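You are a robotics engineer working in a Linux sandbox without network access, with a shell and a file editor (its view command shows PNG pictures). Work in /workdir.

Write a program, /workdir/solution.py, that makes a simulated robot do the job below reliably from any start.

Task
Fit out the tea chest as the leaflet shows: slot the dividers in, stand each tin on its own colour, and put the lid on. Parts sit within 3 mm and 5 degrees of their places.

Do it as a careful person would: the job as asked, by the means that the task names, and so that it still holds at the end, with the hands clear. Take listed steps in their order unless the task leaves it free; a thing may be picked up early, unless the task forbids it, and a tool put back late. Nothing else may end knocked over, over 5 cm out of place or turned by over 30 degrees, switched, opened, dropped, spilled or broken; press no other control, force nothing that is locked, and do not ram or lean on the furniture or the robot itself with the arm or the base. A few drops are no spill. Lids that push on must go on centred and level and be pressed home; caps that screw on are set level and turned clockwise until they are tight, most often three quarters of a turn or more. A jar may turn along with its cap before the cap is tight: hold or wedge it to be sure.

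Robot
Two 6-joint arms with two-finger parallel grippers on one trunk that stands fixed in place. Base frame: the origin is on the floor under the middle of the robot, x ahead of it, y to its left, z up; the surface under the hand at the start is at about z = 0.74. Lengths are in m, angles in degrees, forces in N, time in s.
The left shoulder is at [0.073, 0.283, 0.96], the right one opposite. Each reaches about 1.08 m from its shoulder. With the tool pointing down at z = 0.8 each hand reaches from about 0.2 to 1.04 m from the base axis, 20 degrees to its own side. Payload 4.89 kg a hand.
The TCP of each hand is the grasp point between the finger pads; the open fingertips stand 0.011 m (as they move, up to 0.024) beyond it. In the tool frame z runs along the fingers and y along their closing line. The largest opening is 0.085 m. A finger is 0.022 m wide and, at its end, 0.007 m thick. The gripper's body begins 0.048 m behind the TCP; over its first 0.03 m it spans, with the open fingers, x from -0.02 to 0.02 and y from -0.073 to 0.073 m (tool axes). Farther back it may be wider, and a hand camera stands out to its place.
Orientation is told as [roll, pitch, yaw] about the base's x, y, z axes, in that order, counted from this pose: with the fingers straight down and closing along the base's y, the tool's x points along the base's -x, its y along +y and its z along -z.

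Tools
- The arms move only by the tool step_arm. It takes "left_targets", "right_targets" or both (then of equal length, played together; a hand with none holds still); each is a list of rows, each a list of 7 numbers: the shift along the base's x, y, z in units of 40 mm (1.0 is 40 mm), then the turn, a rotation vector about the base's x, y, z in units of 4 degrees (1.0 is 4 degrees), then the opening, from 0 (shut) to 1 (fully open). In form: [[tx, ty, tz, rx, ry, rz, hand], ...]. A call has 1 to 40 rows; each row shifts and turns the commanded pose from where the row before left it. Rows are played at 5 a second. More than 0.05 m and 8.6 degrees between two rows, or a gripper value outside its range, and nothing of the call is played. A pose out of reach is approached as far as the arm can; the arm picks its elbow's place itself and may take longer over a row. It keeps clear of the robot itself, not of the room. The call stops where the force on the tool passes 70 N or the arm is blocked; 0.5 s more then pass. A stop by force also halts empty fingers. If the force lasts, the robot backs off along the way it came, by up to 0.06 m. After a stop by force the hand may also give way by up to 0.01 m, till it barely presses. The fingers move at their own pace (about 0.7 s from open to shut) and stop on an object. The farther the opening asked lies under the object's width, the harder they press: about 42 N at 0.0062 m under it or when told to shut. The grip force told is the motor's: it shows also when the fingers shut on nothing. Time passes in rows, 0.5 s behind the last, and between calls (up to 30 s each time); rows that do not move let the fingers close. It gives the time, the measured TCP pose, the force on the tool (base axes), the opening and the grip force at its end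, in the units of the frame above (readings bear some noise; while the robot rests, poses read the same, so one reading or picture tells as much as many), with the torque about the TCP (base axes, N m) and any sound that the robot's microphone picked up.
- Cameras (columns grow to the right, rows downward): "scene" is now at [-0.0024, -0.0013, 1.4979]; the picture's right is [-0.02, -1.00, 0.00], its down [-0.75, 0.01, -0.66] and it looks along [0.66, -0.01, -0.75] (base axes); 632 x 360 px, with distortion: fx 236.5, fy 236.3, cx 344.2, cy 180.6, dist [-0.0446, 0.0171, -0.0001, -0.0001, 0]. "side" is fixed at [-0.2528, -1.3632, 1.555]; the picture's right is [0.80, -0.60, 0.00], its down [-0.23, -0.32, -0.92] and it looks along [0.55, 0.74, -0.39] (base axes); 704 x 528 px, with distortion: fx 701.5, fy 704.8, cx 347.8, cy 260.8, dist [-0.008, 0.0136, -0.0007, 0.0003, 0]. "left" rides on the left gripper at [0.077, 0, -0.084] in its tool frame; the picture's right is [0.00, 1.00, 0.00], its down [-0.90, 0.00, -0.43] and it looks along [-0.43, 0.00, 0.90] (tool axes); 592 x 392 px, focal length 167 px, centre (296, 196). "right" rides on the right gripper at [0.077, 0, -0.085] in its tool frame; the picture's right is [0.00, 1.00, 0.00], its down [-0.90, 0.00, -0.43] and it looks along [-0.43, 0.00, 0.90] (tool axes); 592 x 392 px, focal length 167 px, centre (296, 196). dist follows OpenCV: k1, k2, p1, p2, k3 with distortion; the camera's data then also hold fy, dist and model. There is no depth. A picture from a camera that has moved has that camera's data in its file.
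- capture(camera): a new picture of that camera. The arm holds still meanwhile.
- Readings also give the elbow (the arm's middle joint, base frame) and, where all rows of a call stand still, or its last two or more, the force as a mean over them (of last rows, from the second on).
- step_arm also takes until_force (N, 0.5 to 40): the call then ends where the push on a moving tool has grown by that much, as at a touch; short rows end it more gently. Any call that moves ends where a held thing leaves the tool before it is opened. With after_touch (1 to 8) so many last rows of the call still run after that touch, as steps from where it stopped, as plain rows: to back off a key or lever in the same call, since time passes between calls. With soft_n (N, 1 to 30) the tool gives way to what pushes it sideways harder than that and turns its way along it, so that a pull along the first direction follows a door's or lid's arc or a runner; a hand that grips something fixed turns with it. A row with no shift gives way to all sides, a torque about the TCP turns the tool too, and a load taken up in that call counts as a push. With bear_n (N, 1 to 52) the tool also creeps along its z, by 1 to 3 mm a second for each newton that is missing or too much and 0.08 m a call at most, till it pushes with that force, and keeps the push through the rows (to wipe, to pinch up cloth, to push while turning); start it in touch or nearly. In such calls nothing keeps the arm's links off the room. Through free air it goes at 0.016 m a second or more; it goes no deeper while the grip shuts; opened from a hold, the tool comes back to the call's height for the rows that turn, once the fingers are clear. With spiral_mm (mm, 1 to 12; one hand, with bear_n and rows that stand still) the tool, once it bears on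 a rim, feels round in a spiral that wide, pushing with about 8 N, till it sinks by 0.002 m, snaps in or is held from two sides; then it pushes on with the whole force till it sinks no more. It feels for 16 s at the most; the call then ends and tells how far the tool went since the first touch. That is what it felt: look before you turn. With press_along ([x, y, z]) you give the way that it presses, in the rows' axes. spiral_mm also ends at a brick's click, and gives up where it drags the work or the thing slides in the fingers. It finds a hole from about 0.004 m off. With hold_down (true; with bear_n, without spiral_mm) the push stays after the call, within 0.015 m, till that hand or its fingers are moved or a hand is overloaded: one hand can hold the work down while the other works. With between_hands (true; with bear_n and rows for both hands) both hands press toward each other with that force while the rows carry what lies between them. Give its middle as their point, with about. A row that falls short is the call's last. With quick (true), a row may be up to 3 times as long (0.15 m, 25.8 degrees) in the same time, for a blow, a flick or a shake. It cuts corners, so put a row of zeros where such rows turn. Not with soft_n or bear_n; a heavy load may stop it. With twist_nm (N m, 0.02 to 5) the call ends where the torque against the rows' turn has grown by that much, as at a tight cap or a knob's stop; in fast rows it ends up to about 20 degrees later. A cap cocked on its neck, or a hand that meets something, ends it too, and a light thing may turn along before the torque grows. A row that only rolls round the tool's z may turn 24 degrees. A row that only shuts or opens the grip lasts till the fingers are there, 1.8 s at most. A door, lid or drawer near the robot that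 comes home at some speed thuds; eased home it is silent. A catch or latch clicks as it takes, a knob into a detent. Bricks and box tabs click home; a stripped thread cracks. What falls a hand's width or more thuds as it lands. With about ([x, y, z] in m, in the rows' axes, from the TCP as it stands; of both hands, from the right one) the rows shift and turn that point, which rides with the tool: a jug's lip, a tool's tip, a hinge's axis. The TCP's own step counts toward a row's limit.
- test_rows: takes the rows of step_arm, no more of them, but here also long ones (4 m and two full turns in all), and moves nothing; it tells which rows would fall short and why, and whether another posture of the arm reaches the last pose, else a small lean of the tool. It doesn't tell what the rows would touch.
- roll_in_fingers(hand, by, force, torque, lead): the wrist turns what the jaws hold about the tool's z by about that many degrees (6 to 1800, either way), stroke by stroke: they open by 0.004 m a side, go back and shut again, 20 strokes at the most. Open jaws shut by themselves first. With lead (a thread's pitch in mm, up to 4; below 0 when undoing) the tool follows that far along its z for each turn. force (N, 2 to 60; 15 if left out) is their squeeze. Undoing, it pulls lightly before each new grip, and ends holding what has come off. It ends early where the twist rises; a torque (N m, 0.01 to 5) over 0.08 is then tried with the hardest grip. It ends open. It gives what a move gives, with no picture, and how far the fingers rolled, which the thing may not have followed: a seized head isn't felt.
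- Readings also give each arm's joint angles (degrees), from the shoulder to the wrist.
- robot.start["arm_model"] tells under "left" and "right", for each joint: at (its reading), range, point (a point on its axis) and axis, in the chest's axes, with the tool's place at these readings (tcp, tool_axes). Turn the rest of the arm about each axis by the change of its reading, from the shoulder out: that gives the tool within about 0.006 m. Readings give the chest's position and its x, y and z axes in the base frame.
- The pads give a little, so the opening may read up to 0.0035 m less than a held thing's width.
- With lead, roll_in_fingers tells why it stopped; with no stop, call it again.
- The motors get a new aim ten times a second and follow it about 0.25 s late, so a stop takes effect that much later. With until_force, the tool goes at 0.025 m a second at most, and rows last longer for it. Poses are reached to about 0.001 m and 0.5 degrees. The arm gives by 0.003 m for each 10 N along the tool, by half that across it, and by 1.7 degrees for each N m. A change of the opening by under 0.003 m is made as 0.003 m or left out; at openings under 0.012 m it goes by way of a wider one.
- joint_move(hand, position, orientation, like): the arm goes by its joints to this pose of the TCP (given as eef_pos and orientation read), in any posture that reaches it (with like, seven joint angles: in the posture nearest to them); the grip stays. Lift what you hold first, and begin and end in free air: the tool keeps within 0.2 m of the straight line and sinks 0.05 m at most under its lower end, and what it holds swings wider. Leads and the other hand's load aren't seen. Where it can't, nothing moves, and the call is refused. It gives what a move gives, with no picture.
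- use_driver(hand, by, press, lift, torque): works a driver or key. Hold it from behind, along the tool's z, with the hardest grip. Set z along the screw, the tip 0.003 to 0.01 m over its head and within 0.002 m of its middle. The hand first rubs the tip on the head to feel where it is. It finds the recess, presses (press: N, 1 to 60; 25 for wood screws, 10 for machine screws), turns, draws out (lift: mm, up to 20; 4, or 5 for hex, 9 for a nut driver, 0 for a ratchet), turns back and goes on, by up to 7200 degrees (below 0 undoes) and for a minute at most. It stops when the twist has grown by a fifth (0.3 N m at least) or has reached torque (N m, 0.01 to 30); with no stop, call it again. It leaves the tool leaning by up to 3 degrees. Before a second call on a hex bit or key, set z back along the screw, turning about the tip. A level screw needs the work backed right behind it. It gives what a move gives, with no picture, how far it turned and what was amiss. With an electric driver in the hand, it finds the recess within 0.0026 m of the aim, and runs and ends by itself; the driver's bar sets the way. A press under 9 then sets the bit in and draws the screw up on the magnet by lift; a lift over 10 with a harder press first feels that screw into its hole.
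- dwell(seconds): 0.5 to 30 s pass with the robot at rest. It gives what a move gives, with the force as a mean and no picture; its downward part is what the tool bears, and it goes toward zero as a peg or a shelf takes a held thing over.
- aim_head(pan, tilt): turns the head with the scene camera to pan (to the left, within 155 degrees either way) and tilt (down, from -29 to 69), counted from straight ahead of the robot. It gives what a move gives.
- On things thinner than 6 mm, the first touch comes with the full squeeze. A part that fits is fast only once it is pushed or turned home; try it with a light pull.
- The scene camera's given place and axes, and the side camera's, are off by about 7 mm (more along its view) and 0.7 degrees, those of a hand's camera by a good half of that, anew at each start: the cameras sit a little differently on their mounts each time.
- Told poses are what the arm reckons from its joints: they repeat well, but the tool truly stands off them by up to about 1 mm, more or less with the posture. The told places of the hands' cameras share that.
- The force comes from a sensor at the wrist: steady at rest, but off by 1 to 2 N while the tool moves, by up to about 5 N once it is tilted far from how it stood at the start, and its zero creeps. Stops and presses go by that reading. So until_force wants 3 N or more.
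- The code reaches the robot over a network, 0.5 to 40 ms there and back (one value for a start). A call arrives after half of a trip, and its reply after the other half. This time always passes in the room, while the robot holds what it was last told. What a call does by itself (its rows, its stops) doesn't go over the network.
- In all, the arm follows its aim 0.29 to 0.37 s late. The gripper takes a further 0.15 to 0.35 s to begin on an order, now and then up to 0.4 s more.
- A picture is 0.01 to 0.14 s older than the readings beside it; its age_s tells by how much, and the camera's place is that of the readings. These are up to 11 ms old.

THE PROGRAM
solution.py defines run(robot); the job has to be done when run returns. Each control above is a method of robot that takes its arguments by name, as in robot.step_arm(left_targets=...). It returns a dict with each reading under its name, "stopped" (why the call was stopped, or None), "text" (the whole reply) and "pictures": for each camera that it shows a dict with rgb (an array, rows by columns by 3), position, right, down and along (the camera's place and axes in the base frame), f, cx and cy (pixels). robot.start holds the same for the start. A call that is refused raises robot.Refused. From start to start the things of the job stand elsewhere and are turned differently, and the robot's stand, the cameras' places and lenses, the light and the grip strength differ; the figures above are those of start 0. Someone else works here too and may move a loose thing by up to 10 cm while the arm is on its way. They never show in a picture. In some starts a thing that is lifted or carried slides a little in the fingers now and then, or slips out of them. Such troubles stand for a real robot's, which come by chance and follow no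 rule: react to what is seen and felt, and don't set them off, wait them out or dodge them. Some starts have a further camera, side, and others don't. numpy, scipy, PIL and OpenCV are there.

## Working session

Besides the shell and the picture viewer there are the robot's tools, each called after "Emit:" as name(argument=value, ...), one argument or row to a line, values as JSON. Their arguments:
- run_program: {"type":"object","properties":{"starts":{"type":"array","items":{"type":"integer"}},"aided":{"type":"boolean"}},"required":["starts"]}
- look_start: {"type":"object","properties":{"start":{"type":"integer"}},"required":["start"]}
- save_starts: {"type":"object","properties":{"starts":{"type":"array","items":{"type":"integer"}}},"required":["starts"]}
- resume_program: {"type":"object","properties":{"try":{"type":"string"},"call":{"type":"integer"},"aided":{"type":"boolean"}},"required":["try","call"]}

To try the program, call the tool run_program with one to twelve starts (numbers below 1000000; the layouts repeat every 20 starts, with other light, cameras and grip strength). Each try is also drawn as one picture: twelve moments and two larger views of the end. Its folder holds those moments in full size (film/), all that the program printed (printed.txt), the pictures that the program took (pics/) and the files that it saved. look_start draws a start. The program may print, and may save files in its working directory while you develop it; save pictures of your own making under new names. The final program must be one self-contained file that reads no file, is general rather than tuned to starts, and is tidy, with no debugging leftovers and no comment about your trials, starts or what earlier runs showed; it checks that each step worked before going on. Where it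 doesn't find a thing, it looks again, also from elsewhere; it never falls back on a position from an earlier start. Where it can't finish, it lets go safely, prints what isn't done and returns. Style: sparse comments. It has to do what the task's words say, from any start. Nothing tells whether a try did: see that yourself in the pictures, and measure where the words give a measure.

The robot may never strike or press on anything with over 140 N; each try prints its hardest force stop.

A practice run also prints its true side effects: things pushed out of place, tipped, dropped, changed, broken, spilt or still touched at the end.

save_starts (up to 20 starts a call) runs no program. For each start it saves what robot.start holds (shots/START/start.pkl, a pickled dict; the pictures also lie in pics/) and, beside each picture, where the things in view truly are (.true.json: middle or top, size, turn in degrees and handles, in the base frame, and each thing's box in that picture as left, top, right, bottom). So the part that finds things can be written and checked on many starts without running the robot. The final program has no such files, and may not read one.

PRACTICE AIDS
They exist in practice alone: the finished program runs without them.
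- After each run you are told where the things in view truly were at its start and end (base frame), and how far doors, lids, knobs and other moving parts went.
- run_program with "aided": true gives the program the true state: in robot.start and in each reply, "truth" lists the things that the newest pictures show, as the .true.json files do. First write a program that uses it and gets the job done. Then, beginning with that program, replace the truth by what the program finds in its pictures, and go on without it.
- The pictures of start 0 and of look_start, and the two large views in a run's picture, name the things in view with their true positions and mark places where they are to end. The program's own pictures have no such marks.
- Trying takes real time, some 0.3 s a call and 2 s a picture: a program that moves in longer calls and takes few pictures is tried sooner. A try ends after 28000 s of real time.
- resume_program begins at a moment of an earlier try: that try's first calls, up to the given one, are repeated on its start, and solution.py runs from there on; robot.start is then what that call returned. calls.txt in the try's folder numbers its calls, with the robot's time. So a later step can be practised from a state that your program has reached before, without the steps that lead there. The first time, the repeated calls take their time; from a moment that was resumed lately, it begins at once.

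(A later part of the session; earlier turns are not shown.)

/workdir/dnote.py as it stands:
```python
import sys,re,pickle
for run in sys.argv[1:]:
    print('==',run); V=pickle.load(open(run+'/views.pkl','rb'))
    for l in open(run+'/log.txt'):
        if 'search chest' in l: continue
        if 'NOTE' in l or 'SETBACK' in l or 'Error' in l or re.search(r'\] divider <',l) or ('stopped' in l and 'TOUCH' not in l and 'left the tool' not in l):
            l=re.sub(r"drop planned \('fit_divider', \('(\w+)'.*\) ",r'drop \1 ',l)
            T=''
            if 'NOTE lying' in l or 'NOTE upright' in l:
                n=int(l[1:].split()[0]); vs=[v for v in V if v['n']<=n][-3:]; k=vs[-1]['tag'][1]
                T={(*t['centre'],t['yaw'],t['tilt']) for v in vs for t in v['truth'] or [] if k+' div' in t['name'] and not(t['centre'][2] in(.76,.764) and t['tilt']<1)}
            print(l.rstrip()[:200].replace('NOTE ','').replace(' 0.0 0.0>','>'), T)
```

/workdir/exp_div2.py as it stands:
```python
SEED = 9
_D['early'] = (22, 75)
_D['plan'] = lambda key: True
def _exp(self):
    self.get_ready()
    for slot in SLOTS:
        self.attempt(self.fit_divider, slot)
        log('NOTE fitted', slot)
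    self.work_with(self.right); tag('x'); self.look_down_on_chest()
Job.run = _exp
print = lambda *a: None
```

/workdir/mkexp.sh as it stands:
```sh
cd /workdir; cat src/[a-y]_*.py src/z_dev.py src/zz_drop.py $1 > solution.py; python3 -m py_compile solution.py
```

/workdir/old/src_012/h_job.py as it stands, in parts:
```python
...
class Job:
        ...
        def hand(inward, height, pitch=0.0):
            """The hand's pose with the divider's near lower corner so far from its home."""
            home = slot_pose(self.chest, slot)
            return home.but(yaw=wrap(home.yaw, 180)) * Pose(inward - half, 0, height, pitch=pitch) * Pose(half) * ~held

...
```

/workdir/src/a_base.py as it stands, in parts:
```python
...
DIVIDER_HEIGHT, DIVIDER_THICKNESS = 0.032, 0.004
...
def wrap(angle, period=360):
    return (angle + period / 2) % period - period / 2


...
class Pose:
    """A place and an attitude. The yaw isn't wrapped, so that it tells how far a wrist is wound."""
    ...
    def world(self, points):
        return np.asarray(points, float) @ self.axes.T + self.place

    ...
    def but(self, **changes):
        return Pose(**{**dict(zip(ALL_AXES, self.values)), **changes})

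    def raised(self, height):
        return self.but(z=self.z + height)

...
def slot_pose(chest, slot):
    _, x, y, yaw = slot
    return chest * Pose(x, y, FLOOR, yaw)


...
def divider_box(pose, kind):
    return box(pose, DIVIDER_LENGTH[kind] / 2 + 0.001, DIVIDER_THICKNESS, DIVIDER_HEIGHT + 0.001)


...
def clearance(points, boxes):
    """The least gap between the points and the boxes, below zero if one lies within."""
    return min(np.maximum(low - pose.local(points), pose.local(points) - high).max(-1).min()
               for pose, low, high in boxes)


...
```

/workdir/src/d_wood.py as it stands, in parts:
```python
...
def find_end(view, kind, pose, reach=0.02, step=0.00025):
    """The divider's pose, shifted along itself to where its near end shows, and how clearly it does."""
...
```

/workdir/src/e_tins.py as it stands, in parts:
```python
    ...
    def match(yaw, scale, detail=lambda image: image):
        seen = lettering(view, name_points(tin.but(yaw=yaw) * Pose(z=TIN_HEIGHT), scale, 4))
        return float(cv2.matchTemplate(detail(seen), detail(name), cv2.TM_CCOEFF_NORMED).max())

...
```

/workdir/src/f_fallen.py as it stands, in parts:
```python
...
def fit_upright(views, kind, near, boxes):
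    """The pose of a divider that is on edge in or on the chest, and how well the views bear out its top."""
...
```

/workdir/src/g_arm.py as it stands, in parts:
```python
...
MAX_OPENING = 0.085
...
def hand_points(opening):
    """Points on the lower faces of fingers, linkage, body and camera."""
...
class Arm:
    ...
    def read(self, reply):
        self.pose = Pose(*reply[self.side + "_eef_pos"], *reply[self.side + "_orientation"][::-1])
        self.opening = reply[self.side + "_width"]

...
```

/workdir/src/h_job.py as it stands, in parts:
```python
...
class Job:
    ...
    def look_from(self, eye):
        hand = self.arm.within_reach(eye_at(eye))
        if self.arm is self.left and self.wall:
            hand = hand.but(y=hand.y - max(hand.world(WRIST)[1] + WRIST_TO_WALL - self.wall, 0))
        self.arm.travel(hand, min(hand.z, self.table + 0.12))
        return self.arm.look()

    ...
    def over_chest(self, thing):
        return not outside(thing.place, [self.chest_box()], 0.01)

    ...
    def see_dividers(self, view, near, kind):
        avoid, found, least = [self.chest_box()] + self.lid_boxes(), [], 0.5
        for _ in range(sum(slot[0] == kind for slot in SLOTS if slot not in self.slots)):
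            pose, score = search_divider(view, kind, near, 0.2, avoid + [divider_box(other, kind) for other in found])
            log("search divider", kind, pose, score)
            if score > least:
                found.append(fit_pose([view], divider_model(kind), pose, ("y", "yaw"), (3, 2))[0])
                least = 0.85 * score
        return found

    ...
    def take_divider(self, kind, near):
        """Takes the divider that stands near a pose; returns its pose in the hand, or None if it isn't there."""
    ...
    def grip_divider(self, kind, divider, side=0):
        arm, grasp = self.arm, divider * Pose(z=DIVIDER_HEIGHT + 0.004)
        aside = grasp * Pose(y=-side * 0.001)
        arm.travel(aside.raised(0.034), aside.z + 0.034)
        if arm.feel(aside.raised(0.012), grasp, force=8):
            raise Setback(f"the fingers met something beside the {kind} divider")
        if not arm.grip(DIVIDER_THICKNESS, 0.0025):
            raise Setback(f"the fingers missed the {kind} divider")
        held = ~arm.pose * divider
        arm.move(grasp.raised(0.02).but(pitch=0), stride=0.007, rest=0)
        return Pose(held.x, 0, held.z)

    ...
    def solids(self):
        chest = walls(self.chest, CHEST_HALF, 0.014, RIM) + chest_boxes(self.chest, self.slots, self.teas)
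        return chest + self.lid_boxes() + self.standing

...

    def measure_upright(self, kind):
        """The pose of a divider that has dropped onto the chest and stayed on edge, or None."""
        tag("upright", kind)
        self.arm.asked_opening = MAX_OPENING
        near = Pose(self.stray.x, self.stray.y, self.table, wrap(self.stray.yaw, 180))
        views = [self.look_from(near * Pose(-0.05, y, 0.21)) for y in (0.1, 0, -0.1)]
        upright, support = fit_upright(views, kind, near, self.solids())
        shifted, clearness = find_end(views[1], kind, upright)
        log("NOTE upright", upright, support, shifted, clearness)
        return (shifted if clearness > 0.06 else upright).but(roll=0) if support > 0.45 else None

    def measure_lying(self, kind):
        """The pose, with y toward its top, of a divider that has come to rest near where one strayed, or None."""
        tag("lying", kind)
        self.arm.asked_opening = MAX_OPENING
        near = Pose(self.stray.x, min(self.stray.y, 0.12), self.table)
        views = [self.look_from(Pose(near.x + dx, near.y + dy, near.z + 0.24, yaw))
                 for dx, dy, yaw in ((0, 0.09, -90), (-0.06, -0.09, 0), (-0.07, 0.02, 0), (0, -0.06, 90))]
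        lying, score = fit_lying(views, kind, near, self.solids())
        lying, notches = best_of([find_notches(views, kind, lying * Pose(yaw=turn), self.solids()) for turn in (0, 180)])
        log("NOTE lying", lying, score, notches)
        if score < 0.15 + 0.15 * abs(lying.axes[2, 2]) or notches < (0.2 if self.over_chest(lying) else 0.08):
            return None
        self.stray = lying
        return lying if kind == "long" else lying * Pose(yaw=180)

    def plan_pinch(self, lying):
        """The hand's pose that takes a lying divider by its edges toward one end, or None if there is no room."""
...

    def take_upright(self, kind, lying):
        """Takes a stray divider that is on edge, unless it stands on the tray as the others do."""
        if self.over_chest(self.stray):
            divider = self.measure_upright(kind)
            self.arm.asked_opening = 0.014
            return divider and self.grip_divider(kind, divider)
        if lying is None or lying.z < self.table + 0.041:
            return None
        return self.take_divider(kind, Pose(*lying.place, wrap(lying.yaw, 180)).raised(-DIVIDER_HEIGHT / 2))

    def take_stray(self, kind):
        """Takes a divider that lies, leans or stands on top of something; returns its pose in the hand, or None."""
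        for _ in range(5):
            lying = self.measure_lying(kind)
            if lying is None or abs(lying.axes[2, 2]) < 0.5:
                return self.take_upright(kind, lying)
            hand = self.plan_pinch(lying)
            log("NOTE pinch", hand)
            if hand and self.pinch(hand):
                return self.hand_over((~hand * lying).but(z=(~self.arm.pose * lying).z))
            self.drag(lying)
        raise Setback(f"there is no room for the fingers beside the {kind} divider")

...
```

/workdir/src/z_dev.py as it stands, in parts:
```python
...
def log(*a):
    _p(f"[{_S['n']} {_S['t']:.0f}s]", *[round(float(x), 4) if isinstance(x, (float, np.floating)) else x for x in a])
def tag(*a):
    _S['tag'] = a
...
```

```bash
cd /workdir && grep -nE "^\[(12[89]|13[0-9]|14[0-9]|15[0-9]) " runs/034_start7/log.txt | cut -c1-200; cat t46.py; for r in runs/03[1-4]_*; do python3 dnote.py $r | grep -E "upright|lying" | cut -c1-200 | sed "s/^/${r:5} /"; done | head -150
```

```text
181:[128 285s] slot ('long', 0, -0.029, 0) <0.0 -0.2 0.0 | -0.0 0.0 0.0> 1.0
182:[128 285s] NOTE fitted ('long', 0, -0.029, 0)
185:[131 290s] lid <709.8 -278.0 743.6 | -91.4 0.0 0.0> 0.644 0.6124
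186:[131 290s] search divider short <712.0 -128.5 743.6 | -1.5 0.0 0.0> 0.9101
187:[131 290s] search divider short <713.5 -155.5 743.6 | -1.5 0.0 0.0> 0.7627
189:[133 298s] divider <712.1 -128.1 743.6 | -1.2 0.0 0.0> 0.7045 0.5015
190:[133 298s] gap -0.0449
195:[136 304s] NOTE drop planned ('fit_divider', ('short', 0.031, 0, 90)) 70.8786
202:[139 308s] chest <684.6 90.7 739.6 | -88.9 0.0 0.0> 0.8302
206:[140 311s] hangs -0.0002
213:[143 314s] chest <685.0 91.2 739.6 | -89.0 0.0 0.0> 0.7665
214:[143 314s] in hand <0.7 -0.0 -36.1 | 0.0 0.0 -0.0> <0.3 0.0 -36.1 | 0.0 0.0 0.0> 0.2643
220:[145 320s] SETBACK a part slipped out of the right hand
229:[157 339s] NOTE lying <712.7 -165.7 755.4 | -1.5 -0.2 -37.8> 0.2723 0.2051
230:[157 339s] NOTE pinch None
231:[157 339s] NOTE drag <712.7 -165.7 755.4 | -1.5 0.0 0.0> <713.2 -147.7 755.4 | -1.5 0.0 0.0>
from t42 import *
part=int(sys.argv[1])
for i,c in enumerate(cases()):
    V=c['views'][3:7]; kind=c['kind']; h=c['hand']
    if len(V)<3 or i%2!=part: continue
    near=Pose(h.x,h.y,.74,wrap(h.yaw,180))
    p,s=fit_lying(V,kind,near,c['boxes'])
    p,n=best_of([find_notches(V,kind,p*Pose(yaw=y),c['boxes']) for y in (0,180)])
    print(c['run'][9:],kind,'true',c['t']['centre'],c['t']['yaw'],c['t']['tilt'],p,round(s,2),round(n,2),*fit_upright(c['views'][:3],kind,near,c['boxes']))
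031_start0 [51 104s] lying <625.9 -98.0 791.4 | 11.7 4.7 90.6> 0.2593 0.2519 {(0.626, -0.103, 0.799, 8.0, 0)}
031_start0 [96 201s] lying <672.7 -44.2 745.3 | 212.4 -19.2 -15.0> 0.2033 0.0681 {(0.615, -0.062, 0.782, 9.0, 11)}
031_start0 [117 274s] lying <673.0 -48.7 742.2 | 27.5 19.9 17.9> 0.2125 0.0424 {(0.615, -0.062, 0.782, 9.0, 11)}
031_start0 [137 347s] lying <675.4 -44.5 737.8 | 208.9 -19.7 -8.7> 0.2255 0.0802 {(0.615, -0.062, 0.782, 9.0, 11)}
031_start0 [155 416s] lying <671.4 -43.9 742.8 | 33.1 20.8 15.6> 0.1515 0.0155 {(0.615, -0.062, 0.782, 9.0, 11)}
031_start12 [58 119s] lying <638.7 178.7 759.2 | 81.0 11.3 -11.8> 0.2045 0.0481 {(0.6, 0.003, 0.782, 87.0, 11)}
031_start12 [133 270s] lying <638.1 -202.5 760.5 | 1.0 1.3 79.9> 0.2023 0.2748 {(0.593, -0.001, 0.769, 82.0, 90)}
031_start12 [188 393s] lying <621.1 68.9 788.0 | -91.7 23.3 65.6> 0.1571 0.0287 {(0.598, -0.007, 0.77, 79.0, 90)}
031_start12 [240 513s] lying <623.8 73.4 777.6 | 267.4 23.0 56.0> 0.1767 0.0369 {(0.6, -0.012, 0.77, 76.0, 90)}
031_start15 [53 114s] lying <706.9 62.8 742.9 | 89.0 14.9 50.7> 0.1098 0.0133 {(0.692, -0.014, 0.782, 89.0, 11)}
031_start15 [144 326s] lying <674.0 -19.7 767.9 | 80.5 11.7 -2.6> 0.4607 0.2766 {(0.675, -0.02, 0.769, 80.0, 92)}
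031_start15 [196 444s] lying <824.6 -11.3 741.1 | 91.1 0.1 -4.4> 0.4753 0.1684 {(0.826, -0.012, 0.742, 90.0, 90)}
031_start6 [51 104s] lying <726.5 5.4 794.1 | 93.7 3.2 95.6> 0.1123 0.1284 {(0.725, 0.007, 0.799, -84.0, 0)}
031_start6 [92 237s] lying <788.4 13.9 741.0 | 96.4 -0.1 -4.4> 0.3446 0.1335 {(0.789, 0.015, 0.742, -84.0, 90)}
031_start6 [111 287s] lying <638.6 33.8 773.1 | 232.2 13.3 12.8> 0.6809 0.548 {(0.638, 0.035, 0.775, 52.0, 77)}
031_start6 [169 412s] lying <639.0 -57.8 782.3 | 185.8 -1.6 -1.7> 0.6724 0.9749 {(0.639, -0.057, 0.783, 6.0, 90)}
031_start6 [234 540s] lying <625.0 30.4 787.7 | 5.1 7.1 -81.2> 0.2011 0.0813 {(0.624, 0.03, 0.787, 6.0, 9)}
031_start9 [54 113s] lying <733.3 1.3 764.1 | 263.6 -0.4 -75.1> 0.0053 0.0786 {(0.682, -0.007, 0.782, 84.0, 12)}
031_start9 [123 264s] lying <676.9 -8.2 768.0 | 78.5 11.9 -1.4> 0.7605 0.5339 {(0.677, -0.008, 0.769, 79.0, 90)}
031_start9 [205 433s] lying <694.2 191.9 748.9 | 87.0 -2.0 18.2> 0.1545 0.0074 {(0.564, 0.02, 0.799, 85.0, 0)}
031_start9 [224 502s] lying <689.8 186.3 758.0 | 90.6 -1.1 27.5> 0.112 0.0257 {(0.564, 0.02, 0.799, 85.0, 0)}
031_start9 [244 570s] lying <695.1 192.1 748.4 | 90.0 -3.5 21.9> 0.1235 0.0135 {(0.564, 0.02, 0.799, 85.0, 0)}
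031_start9 [266 644s] lying <686.8 119.4 762.3 | 98.6 -16.8 29.8> 0.1189 0.0119 {(0.564, 0.02, 0.799, 85.0, 0)}
033_start0 [53 103s] upright <611.1 -44.4 766.6 | 8.3 -5.6 -0.2> 0.9306 {(0.617, -0.043, 0.784, 8.0, 6)}
033_start0 [85 169s] lying <586.8 -380.5 788.9 | 91.8 4.0 -1.4> 0.0418 0.003 set()
033_start0 [107 222s] lying <670.4 -174.8 754.9 | 180.6 0.6 90.8> 0.3139 0.2846 set()
033_start0 [129 272s] lying <669.6 -171.3 754.7 | 0.1 0.1 89.1> 0.3121 0.4497 set()
033_start0 [174 371s] upright <579.3 -6.5 770.5 | -82.0 8.8 -0.1> 0.8523 {(0.58, -0.007, 0.787, -82.0, 9)}
033_start0 [227 465s] upright <644.1 -22.3 747.3 | -82.0 -0.2 0.1> 0.9659 set()
033_start10 [50 100s] upright <681.4 89.5 766.4 | 85.7 11.4 0.6> 0.9318 {(0.682, 0.092, 0.782, 86.0, 12)}
033_start10 [62 124s] lying <681.1 249.9 756.7 | -77.8 -14.9 67.6> 0.0848 0.0532 {(0.682, 0.092, 0.782, 86.0, 12)}
033_start10 [112 237s] upright <690.0 79.9 748.6 | 81.4 12.7 1.2> 0.4933 {(0.673, 0.087, 0.769, 81.0, 90)}
033_start10 [125 259s] upright <690.0 79.8 748.5 | 81.2 12.6 1.1> 0.4667 {(0.673, 0.087, 0.769, 81.0, 90)}
033_start10 [140 284s] upright <689.9 80.1 748.3 | 81.2 12.5 1.2> 0.5 {(0.673, 0.087, 0.769, 81.0, 90)}
033_start12 [51 101s] upright <564.0 17.1 749.7 | 100.7 17.6 2.1> 0.2841 {(0.57, 0.003, 0.769, 91.0, 90)}
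033_start12 [59 125s] lying <570.7 3.3 770.4 | 90.3 10.5 2.2> 0.3555 0.4947 {(0.57, 0.003, 0.769, 91.0, 90)}
033_start12 [111 247s] upright <658.9 8.8 782.4 | 88.0 -0.1 -0.0> 0.5795 {(0.659, 0.008, 0.799, 88.0, 0)}
033_start12 [155 329s] upright <583.4 -19.4 747.6 | -2.1 -0.1 0.2> 0.9545 set()
033_start12 [172 359s] upright <584.5 -20.0 747.6 | -2.2 -0.0 0.2> 0.9545 set()
033_start12 [222 450s] upright <562.4 43.1 770.4 | -2.5 8.9 0.1> 0.5114 {(0.563, 0.043, 0.786, -2.0, 9)}
033_start15 [54 107s] upright <753.0 -4.7 781.3 | 88.9 -0.2 -0.0> 0.7273 {(0.754, -0.005, 0.799, 89.0, 0)}
033_start15 [93 183s] upright <752.5 -2.2 781.5 | 89.1 -0.3 0.3> 0.4886 {(0.753, -0.005, 0.799, 89.0, 0)}
033_start15 [105 207s] lying <467.4 201.4 746.5 | 115.5 3.5 -94.3> 0.103 0.0053 {(0.753, -0.005, 0.799, 89.0, 0)}
033_start15 [123 274s] upright <752.4 -2.1 787.1 | 88.9 -0.1 0.2> 0.5323 {(0.753, -0.005, 0.799, 89.0, 0)}
033_start15 [162 349s] upright <663.2 -98.1 782.2 | -1.0 -0.4 0.0> 0.8636 {(0.664, -0.098, 0.799, -1.0, 0)}
033_start15 [209 432s] upright <662.5 -98.3 782.0 | -1.1 -0.5 0.0> 0.9552 {(0.664, -0.099, 0.799, -1.0, 0)}
033_start7 [51 105s] upright <713.0 85.1 764.6 | -89.7 -11.5 -0.5> 0.7841 {(0.714, 0.089, 0.781, -89.0, 11)}
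033_start7 [62 125s] lying <760.6 306.2 748.1 | 235.6 -23.7 -46.8> 0.208 0.0108 {(0.714, 0.089, 0.781, -89.0, 11)}
033_start9 [49 97s] upright <567.3 16.4 782.0 | 83.7 -0.1 -0.0> 0.4886 {(0.567, 0.017, 0.799, 84.0, 0)}
033_start9 [91 177s] upright <743.1 -3.9 781.9 | 83.2 -0.1 0.0> 0.8068 {(0.743, -0.003, 0.799, 84.0, 0)}
033_start9 [133 253s] upright <632.8 -54.9 755.2 | -15.5 -0.3 -0.7> 0.2133 {(0.632, -0.061, 0.783, -7.0, 90)}
033_start9 [144 277s] lying <631.9 -62.8 788.9 | 172.0 3.0 2.2> 0.5291 0.7468 {(0.632, -0.061, 0.783, -7.0, 90)}
033_start9 [148 295s] SETBACK the fingers missed the lying divider 
033_start9 [156 303s] upright <630.1 -71.8 767.1 | 3.9 -4.7 0.8> 0.1831 {(0.63, -0.07, 0.783, -8.0, 90)}
033_start9 [166 326s] lying <630.0 -72.6 788.5 | 170.5 2.9 0.4> 0.4238 0.7332 {(0.63, -0.07, 0.783, -8.0, 90)}
033_start9 [171 344s] SETBACK the fingers missed the lying divider 
033_start9 [180 354s] upright <635.2 -54.9 754.5 | -10.2 -1.3 -0.2> 0.3636 {(0.631, -0.07, 0.783, -8.0, 90)}
033_start9 [189 375s] lying <630.4 -72.6 788.6 | 170.0 2.6 -1.7> 0.4479 0.799 {(0.631, -0.07, 0.783, -8.0, 90)}
033_start9 [194 394s] SETBACK the fingers missed the lying divider 
033_start9 [202 402s] upright <636.9 -49.5 751.8 | -4.7 1.4 -0.1> 0.5 {(0.632, -0.063, 0.783, -4.0, 90)}
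034_start0 [58 112s] lying <671.7 -168.7 757.8 | 0.6 0.3 89.3> 0.4308 0.4561 {(0.617, -0.043, 0.779, 8.0, 4)}
034_start0 [119 231s] lying <616.2 -34.3 763.8 | 9.7 -0.2 90.8> 0.497 0.7564 set()
034_start0 [126 246s] upright <610.0 -34.4 746.0 | 9.9 0.1 -0.1> 0.7045 <616.2 -33.3 746.0 | 9.9 0.1 -0.1> 0.5631 set()
034_start0 [170 338s] lying <675.6 -89.1 723.8 | -1.2 17.2 -16.9> 0.0786 0.0276 {(0.595, 0.022, 0.782, 10.0, 12)}
034_start0 [178 361s] upright <592.2 21.6 764.9 | 9.9 11.8 0.0> 0.8409 <591.6 21.5 765.0 | 9.9 11.8 0.0> 0.5177 {(0.595, 0.022, 0.782, 10.0, 12)}
034_start0 [219 444s] lying <707.1 12.3 796.7 | 100.2 -0.0 -91.9> 0.1007 0.1497 {(0.707, 0.012, 0.799, -80.0, 0)}
034_start0 [225 465s] upright <706.7 12.3 781.2 | -79.8 -0.2 -0.0> 1.0 <706.8 11.9 781.2 | -79.8 -0.2 -0.0> 0.3928 {(0.707, 0.012, 0.799, -80.0, 0)}
034_start0 [275 558s] lying <703.3 9.4 786.5 | -80.2 -1.5 -103.9> 0.0962 0.0655 {(0.706, 0.012, 0.799, -80.0, 0)}
034_start0 [283 581s] upright <706.1 10.9 781.0 | -79.7 -0.2 0.1> 0.8864 <706.0 11.8 781.0 | -79.7 -0.2 0.1> 0.3324 {(0.706, 0.012, 0.799, -80.0, 0)}
034_start10 [58 115s] lying <652.6 327.0 736.3 | -64.0 -21.1 11.1> 0.2198 0.0387 {(0.742, 0.099, 0.799, 86.0, 0)}
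034_start10 [64 134s] upright <742.0 98.2 782.4 | 86.0 -0.2 -0.1> 0.7273 <742.0 98.3 782.4 | 86.0 -0.2 -0.1> 0.3712 {(0.742, 0.099, 0.799, 86.0, 0)}
034_start10 [109 227s] lying <706.4 311.8 733.9 | 47.3 21.9 22.4> 0.2345 0.0332 {(0.635, 0.098, 0.782, 87.0, 12)}
034_start10 [116 247s] upright <634.7 97.1 765.5 | 86.9 11.4 0.3> 0.8068 <634.6 94.5 766.0 | 86.9 11.4 0.3> 0.2648 {(0.635, 0.098, 0.782, 87.0, 12)}
034_start10 [160 337s] lying <653.5 72.2 779.6 | -2.0 -7.7 -92.8> 0.1703 0.0821 {(0.654, 0.074, 0.786, -2.0, 9)}
034_start10 [169 359s] upright <643.8 74.9 767.6 | -2.6 -9.1 0.1> 0.9205 <656.5 74.4 769.6 | -2.6 -9.1 0.1> 0.3879 {(0.654, 0.074, 0.786, -2.0, 9)}
034_start10 [218 449s] lying <648.9 6.5 799.1 | 176.6 -0.0 -83.2> 0.1298 0.0593 {(0.648, 0.009, 0.799, -3.0, 0)}
034_start10 [225 466s] upright <648.3 8.6 782.9 | -3.5 -0.2 -0.0> 1.0 <648.4 8.6 782.9 | -3.5 -0.2 -0.0> 0.2535 {(0.648, 0.009, 0.799, -3.0, 0)}
034_start12 [59 117s] lying <637.0 256.4 732.5 | -89.2 -8.5 11.2> 0.23 0.1618 {(0.66, 0.009, 0.799, 88.0, 0)}
034_start12 [66 134s] upright <660.1 8.3 782.6 | 87.7 -0.1 0.0> 0.7727 <660.1 8.4 782.6 | 87.7 -0.1 0.0> 0.3539 {(0.66, 0.009, 0.799, 88.0, 0)}
034_start12 [111 228s] lying <648.8 262.9 733.9 | 262.7 -6.0 -1.0> 0.2704 0.1181 {(0.604, 0.004, 0.782, 89.0, 11)}
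034_start12 [117 247s] upright <605.0 11.9 764.2 | 88.8 11.3 -0.3> 0.875 <604.8 1.2 766.3 | 88.8 11.3 -0.3> 0.4002 {(0.604, 0.004, 0.782, 89.0, 11)}
034_start12 [132 284s] lying <607.3 4.5 780.9 | -92.2 -11.7 91.3> 0.2395 0.3892 {(0.606, 0.005, 0.782, 88.0, 11)}
034_start12 [139 299s] upright <606.3 15.8 763.4 | 88.1 11.4 0.7> 0.8475 <605.8 1.2 766.4 | 88.1 11.4 0.7> 0.3866 {(0.606, 0.005, 0.782, 88.0, 11)}
034_start12 [154 336s] lying <608.0 3.0 775.2 | -94.3 -17.6 83.6> 0.1919 0.2407 {(0.607, 0.005, 0.782, 88.0, 11)}
034_start12 [162 357s] upright <607.4 13.4 763.9 | 88.0 11.4 0.9> 0.8182 <607.0 1.3 766.4 | 88.0 11.4 0.9> 0.4011 {(0.607, 0.005, 0.782, 88.0, 11)}
034_start12 [178 397s] lying <612.6 -1.2 763.7 | -93.2 -19.0 62.2> 0.2291 0.0908 {(0.608, 0.005, 0.782, 88.0, 11)}
034_start12 [184 413s] upright <608.3 4.5 765.5 | 87.8 11.3 0.8> 0.9091 <608.2 1.1 766.1 | 87.8 11.3 0.8> 0.4138 {(0.608, 0.005, 0.782, 88.0, 11)}
034_start15 [54 112s] lying <488.3 237.0 759.9 | -83.5 3.0 81.9> 0.0932 0.0 {(0.753, -0.004, 0.799, 90.0, 0)}
034_start15 [60 131s] upright <751.6 -2.3 781.6 | 89.6 -0.2 0.1> 0.7273 <751.6 -3.9 781.6 | 89.6 -0.2 0.1> 0.219 {(0.753, -0.004, 0.799, 90.0, 0)}
034_start15 [104 222s] lying <857.8 166.4 782.0 | 257.1 6.0 -33.7> 0.046 0.0024 set()
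034_start15 [112 242s] upright <634.4 -4.5 746.6 | 89.1 -0.3 0.1> 0.7568 <634.4 -3.4 746.6 | 89.1 -0.3 0.1> 0.264 set()
034_start15 [154 328s] lying <652.0 -34.5 786.4 | -0.8 8.9 -95.8> 0.2518 0.131 {(0.653, -0.034, 0.787, -1.0, 9)}
034_start15 [161 346s] upright <650.8 -33.3 770.5 | -0.7 8.4 -0.2> 0.4318 <649.0 -33.3 770.8 | -0.7 8.4 -0.2> 0.2221 {(0.653, -0.034, 0.787, -1.0, 9)}
034_start15 [222 452s] lying <666.5 -27.7 793.5 | -2.5 5.9 -80.9> 0.2819 0.0206 {(0.658, -0.027, 0.786, -2.0, 10)}
034_start15 [229 469s] upright <662.0 -26.1 768.8 | -1.9 8.5 -0.0> 0.65 <654.0 -25.8 770.0 | -1.9 8.5 -0.0> 0.2255 {(0.658, -0.027, 0.786, -2.0, 10)}
034_start15 [277 557s] lying <654.4 37.1 781.9 | 179.0 -8.4 -89.1> 0.1461 0.1204 {(0.656, 0.035, 0.787, -1.0, 9)}
034_start15 [284 575s] upright <653.5 38.0 767.6 | -2.1 9.6 0.0> 0.4432 <665.2 37.6 765.6 | -2.1 9.6 0.0> 0.0168 {(0.656, 0.035, 0.787, -1.0, 9)}
034_start15 [302 617s] lying <654.9 41.6 787.2 | 178.7 -8.8 70.6> 0.1386 0.0316 {(0.656, 0.035, 0.787, -1.0, 9)}
034_start15 [311 640s] upright <653.7 37.8 767.2 | -2.2 9.8 0.1> 0.4545 <664.9 37.3 765.2 | -2.2 9.8 0.1> 0.0052 {(0.656, 0.035, 0.787, -1.0, 9)}
034_start7 [55 112s] lying <744.1 327.3 748.9 | 82.7 22.6 -20.1> 0.2225 0.0091 {(0.714, 0.092, 0.784, -89.0, 6)}
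034_start7 [61 135s] upright <714.3 87.8 767.9 | -89.1 -6.2 -0.1> 0.8295 <714.2 90.0 767.6 | -89.1 -6.2 -0.1> 0.0869 {(0.714, 0.092, 0.784, -89.0, 6)}
034_start7 [103 221s] lying <753.1 329.0 729.9 | 253.3 -25.0 -38.3> 0.2132 0.0124 {(0.774, 0.093, 0.799, -89.0, 0)}
034_start7 [111 245s] upright <773.7 93.4 782.0 | -88.8 -0.3 0.0> 0.6932 <773.8 92.3 782.0 | -88.8 -0.3 0.0> 0.1986 {(0.774, 0.093, 0.799, -89.0, 0)}
034_start7 [157 339s] lying <712.7 -165.7 755.4 | -1.5 -0.2 -37.8> 0.2723 0.2051 set()
034_start7 [172 378s] lying <712.1 -156.4 765.6 | -1.0 -0.6 -84.9> 0.3001 0.0991 set()
034_start7 [239 504s] lying <711.6 -156.5 766.0 | -0.7 -0.6 -83.3> 0.2723 0.0609 set()
034_start7 [305 628s] lying <712.4 -156.1 765.4 | -1.2 -0.5 -82.5> 0.2862 0.0788 set()
034_start7 [370 751s] lying <686.2 63.4 762.9 | 2.3 1.2 -64.8> 0.1783 0.222 set()
034_start9 [54 109s] lying <736.1 228.7 749.8 | 29.9 23.5 23.5> 0.1419 0.0022 {(0.566, 0.016, 0.799, 84.0, 0)}
034_start9 [60 126s] upright <566.0 16.1 781.9 | 84.6 -0.1 0.0> 0.8409 <565.9 16.0 781.9 | 84.6 -0.1 0.0> 0.2971 {(0.566, 0.016, 0.799, 84.0, 0)}
034_start9 [103 215s] lying <721.9 236.0 748.1 | 230.1 -21.8 -45.4> 0.1927 0.0166 {(0.624, -0.001, 0.782, 85.0, 12)}
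034_start9 [110 234s] upright <624.2 -3.6 765.6 | 85.1 11.5 0.1> 0.7955 <624.1 -4.7 765.8 | 85.1 11.5 0.1> 0.4682 {(0.624, -0.001, 0.782, 85.0, 12)}
034_start9 [155 319s] lying <637.9 -24.3 763.3 | -5.6 -0.1 84.7> 0.1328 0.0 set()
034_start9 [161 335s] upright <662.3 -24.9 747.4 | -5.7 -0.2 0.1> 0.9773 <651.7 -23.9 747.4 | -5.7 -0.2 0.1> 0.2863 set()
034_start9 [210 429s] lying <643.2 -86.9 798.0 | 174.8 -0.5 -77.7> 0.2277 0.2302 {(0.644, -0.088, 0.799, -6.0, 0)}
034_start9 [216 445s] upright <643.1 -88.0 782.5 | -5.2 -0.1 0.0> 0.9205 <644.2 -88.1 782.5 | -5.2 -0.1 0.0> 0.2116 {(0.644, -0.088, 0.799, -6.0, 0)}
```

```bash
cd /workdir && cat > t51.py <<'E'
import glob,re,numpy as np
rows=[]
for f in sorted(glob.glob('runs/0[23]*/log.txt')):
    last=None
    for l in open(f):
        m=re.match(r'\[(\d+) .*search divider (\w+) <(.*) \| (.*)> (.*)',l)
        if not m: last=None; continue
        cur=(m[1],m[2],np.array(list(map(float,m[3].split()))),float(m[4].split()[0]),float(m[5]))
        if last and last[:2]==cur[:2]:
            d=cur[2]-last[2]; a=np.radians(last[3]); lat=-d[0]*np.sin(a)+d[1]*np.cos(a); al=d[0]*np.cos(a)+d[1]*np.sin(a)
            ok=abs(abs(lat)-28)<5 and abs(cur[3]-last[3])<4
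            rows.append((ok,cur[4]/last[4],cur[4],last[4],f[5:16],cur[1],round(lat),round(al)))
        last=cur
T=[r for r in rows if r[0]];F=[r for r in rows if not r[0]]
print(len(T),len(F))
print('true low ratios',[(round(r[1],2),round(r[2],2),r[4],r[5]) for r in sorted(T,key=lambda r:r[1])[:25]])
print('false high',[(round(r[1],2),round(r[2],2),r[4],r[5],r[6],r[7]) for r in sorted(F,key=lambda r:-r[1])[:40]])
E
python3 t51.py
```

```text
212 50
true low ratios [(0.6, 0.5, '031_start0/', 'long'), (0.61, 0.51, '033_start0/', 'long'), (0.61, 0.51, '032_start0/', 'long'), (0.78, 0.7, '032_start7/', 'short'), (0.79, 0.72, '034_start7/', 'short'), (0.8, 0.71, '026_start5/', 'short'), (0.81, 0.76, '033_start10', 'short'), (0.81, 0.66, '034_start0/', 'long'), (0.82, 0.74, '026_start5/', 'short'), (0.82, 0.76, '034_start10', 'short'), (0.84, 0.77, '033_start10', 'short'), (0.84, 0.79, '031_start0/', 'short'), (0.84, 0.76, '034_start7/', 'short'), (0.84, 0.78, '026_start5/', 'short'), (0.85, 0.79, '033_start7/', 'short'), (0.86, 0.8, '027_start7/', 'short'), (0.86, 0.79, '027_start7/', 'short'), (0.86, 0.79, '032_start7/', 'short'), (0.86, 0.8, '032_start10', 'short'), (0.87, 0.81, '033_start7/', 'short'), (0.88, 0.82, '027_start7/', 'short'), (0.88, 0.84, '033_start15', 'short'), (0.88, 0.8, '029_start54', 'short'), (0.88, 0.85, '033_start15', 'short'), (0.88, 0.85, '034_start15', 'short')]
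false high [(1.0, 0.36, '027_start18', 'short', 0, 0), (1.0, 0.18, '031_start0/', 'short', 0, 0), (1.0, 0.18, '031_start0/', 'short', 0, 0), (1.0, 0.19, '031_start0/', 'short', 0, 0), (1.0, 0.2, '031_start0/', 'short', 0, 0), (1.0, 0.27, '031_start6/', 'short', 0, 0), (1.0, 0.38, '031_start9/', 'short', 0, 0), (1.0, 0.38, '031_start9/', 'short', 0, 0), (1.0, 0.37, '031_start9/', 'short', 0, 0), (1.0, 0.38, '031_start9/', 'short', 0, 0), (1.0, 0.25, '033_start15', 'short', 0, 0), (1.0, 0.87, '026_start3/', 'short', -96, -5), (1.0, 0.93, '025_start8/', 'short', -76, -18), (0.99, 0.94, '027_start16', 'short', 70, -12), (0.99, 0.92, '025_start8/', 'short', 75, 15), (0.98, 0.92, '027_start18', 'short', -114, 66), (0.98, 0.79, '027_start18', 'short', 119, 121), (0.97, 0.91, '026_start14', 'short', 76, -3), (0.97, 0.9, '025_start8/', 'short', -76, -18), (0.97, 0.89, '025_start8/', 'short', 76, 14), (0.91, 0.78, '033_start15', 'short', -137, 103), (0.9, 0.75, '026_start14', 'long', 42, 7), (0.9, 0.86, '026_start8/', 'short', 72, 22), (0.89, 0.69, '027_start14', 'long', 42, 0), (0.88, 0.79, '031_start6/', 'short', -129, -165), (0.87, 0.7, '027_start14', 'long', 42, 3), (0.85, 0.77, '031_start0/', 'short', -121, -166), (0.85, 0.77, '031_start0/', 'short', -134, -168), (0.85, 0.77, '031_start0/', 'short', -118, -168), (0.84, 0.77, '026_start5/', 'short', -56, 12), (0.84, 0.76, '031_start0/', 'short', -120, -170), (0.83, 0.69, '027_start14', 'long', 42, 1), (0.79, 0.62, '025_start14', 'long', 49, 9), (0.61, 0.49, '034_start15', 'short', -138, 104), (0.46, 0.3, '034_start0/', 'long', 69, 138), (0.45, 0.38, '027_start1/', 'long', 52, 3), (0.45, 0.37, '031_start15', 'long', -58, 8), (0.42, 0.34, '033_start7/', 'long', -55, 7), (0.37, 0.29, '034_start7/', 'short', 127, 84), (0.36, 0.3,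 '034_start7/', 'short', 193, 86)]
```

```bash
cd /workdir && python3 - <<'E'
p='src/h_job.py'; s=open(p).read()
def rep(old,new):
    global s
    assert s.count(old)==1,(s.count(old),old)
    s=s.replace(old,new)
rep("least = 0.85 * score","least = 0.75 * score")
a=s.index("    def measure_upright(self, kind):"); b=s.index("    def measure_lying(self, kind):")
s=s[:a]+s[b:]
a=s.index("    def take_upright(self, kind, lying):"); b=s.index("            hand = self.plan_pinch(lying)\n")
s=s[:a]+'''    def take_from_chest(self, kind, least):
        """Takes a divider that has dropped onto the chest and stayed on edge, if the pictures show one so well."""
        if not self.over_chest(self.stray):
            return None
        tag("upright", kind)
        self.arm.asked_opening = MAX_OPENING
        near = Pose(self.stray.x, self.stray.y, self.table, wrap(self.stray.yaw, 180))
        views = [self.look_from(near * Pose(-0.05, y, 0.21)) for y in (0.1, 0, -0.1)]
        upright, support = fit_upright(views, kind, near, self.solids())
        shifted, clearness = find_end(views[1], kind, upright)
        log("NOTE upright", upright, support, shifted, clearness)
        if support < least:
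            return None
        self.arm.asked_opening = 0.014
        return self.grip_divider(kind, (shifted if clearness > 0.06 else upright).but(roll=0))

    def take_on_edge(self, kind, lying):
        """Takes a stray divider that is on edge, unless it stands on the tray as the others do."""
        if lying is None or lying.z < self.table + 0.041 or self.over_chest(lying):
            return self.take_from_chest(kind, 0.42)
        return self.take_divider(kind, Pose(*lying.place, wrap(lying.yaw, 180)).raised(-DIVIDER_HEIGHT / 2))

    def take_stray(self, kind):
        """Takes a divider that lies, leans or stands on top of something; returns its pose in the hand, or None."""
        held = self.take_from_chest(kind, 0.6)
        if held:
            return held
        for _ in range(5):
            lying = self.measure_lying(kind)
            if lying is None or abs(lying.axes[2, 2]) < 0.5:
                return self.take_on_edge(kind, lying)
'''+s[b:]
rep('''        arm, grasp = self.arm, divider * Pose(z=DIVIDER_HEIGHT + 0.004)
        aside = grasp * Pose(y=-side * 0.001)
''','''        """Grips it low, but above any seated divider that it leans on; returns its pose in the hand."""
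        arm, seated = self.arm, [divider_box(slot_pose(self.chest, slot), slot[0]) for slot in self.slots]
        for height in (0.004, 0.007, 0.01):
            grasp = divider * Pose(z=DIVIDER_HEIGHT + height)
            if not seated or clearance(grasp.world(hand_points(0.014)), seated) > 0.001:
                break
        aside = grasp * Pose(y=-side * 0.001)
''')
open(p,'w').write(s)
E
grep -n "def grip_divider" -A22 src/h_job.py
```

```text
251:    def grip_divider(self, kind, divider, side=0):
252-        """Grips it low, but above any seated divider that it leans on; returns its pose in the hand."""
253-        arm, seated = self.arm, [divider_box(slot_pose(self.chest, slot), slot[0]) for slot in self.slots]
254-        for height in (0.004, 0.007, 0.01):
255-            grasp = divider * Pose(z=DIVIDER_HEIGHT + height)
256-            if not seated or clearance(grasp.world(hand_points(0.014)), seated) > 0.001:
257-                break
258-        aside = grasp * Pose(y=-side * 0.001)
259-        arm.travel(aside.raised(0.034), aside.z + 0.034)
260-        if arm.feel(aside.raised(0.012), grasp, force=8):
261-            raise Setback(f"the fingers met something beside the {kind} divider")
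262-        if not arm.grip(DIVIDER_THICKNESS, 0.0025):
263-            raise Setback(f"the fingers missed the {kind} divider")
264-        held = ~arm.pose * divider
265-        arm.move(grasp.raised(0.02).but(pitch=0), stride=0.007, rest=0)
266-        return Pose(held.x, 0, held.z)
267-
268-    def divider_at(self, slot, held, inward=0.0, height=0.0, pitch=0.0):
269-        """The hand's pose that has the divider's near lower corner so far from its home."""
270-        home, half = slot_pose(self.chest, slot), DIVIDER_LENGTH[slot[0]] / 2
271-        return home.but(yaw=wrap(home.yaw, 180)) * Pose(inward - half, 0, height, pitch=pitch) * Pose(half) * ~held
272-
273-    def level_divider(self, slot, held):
```

```bash
cd /workdir && sh mkexp.sh exp_div2.py
```

```text
(no output)
```

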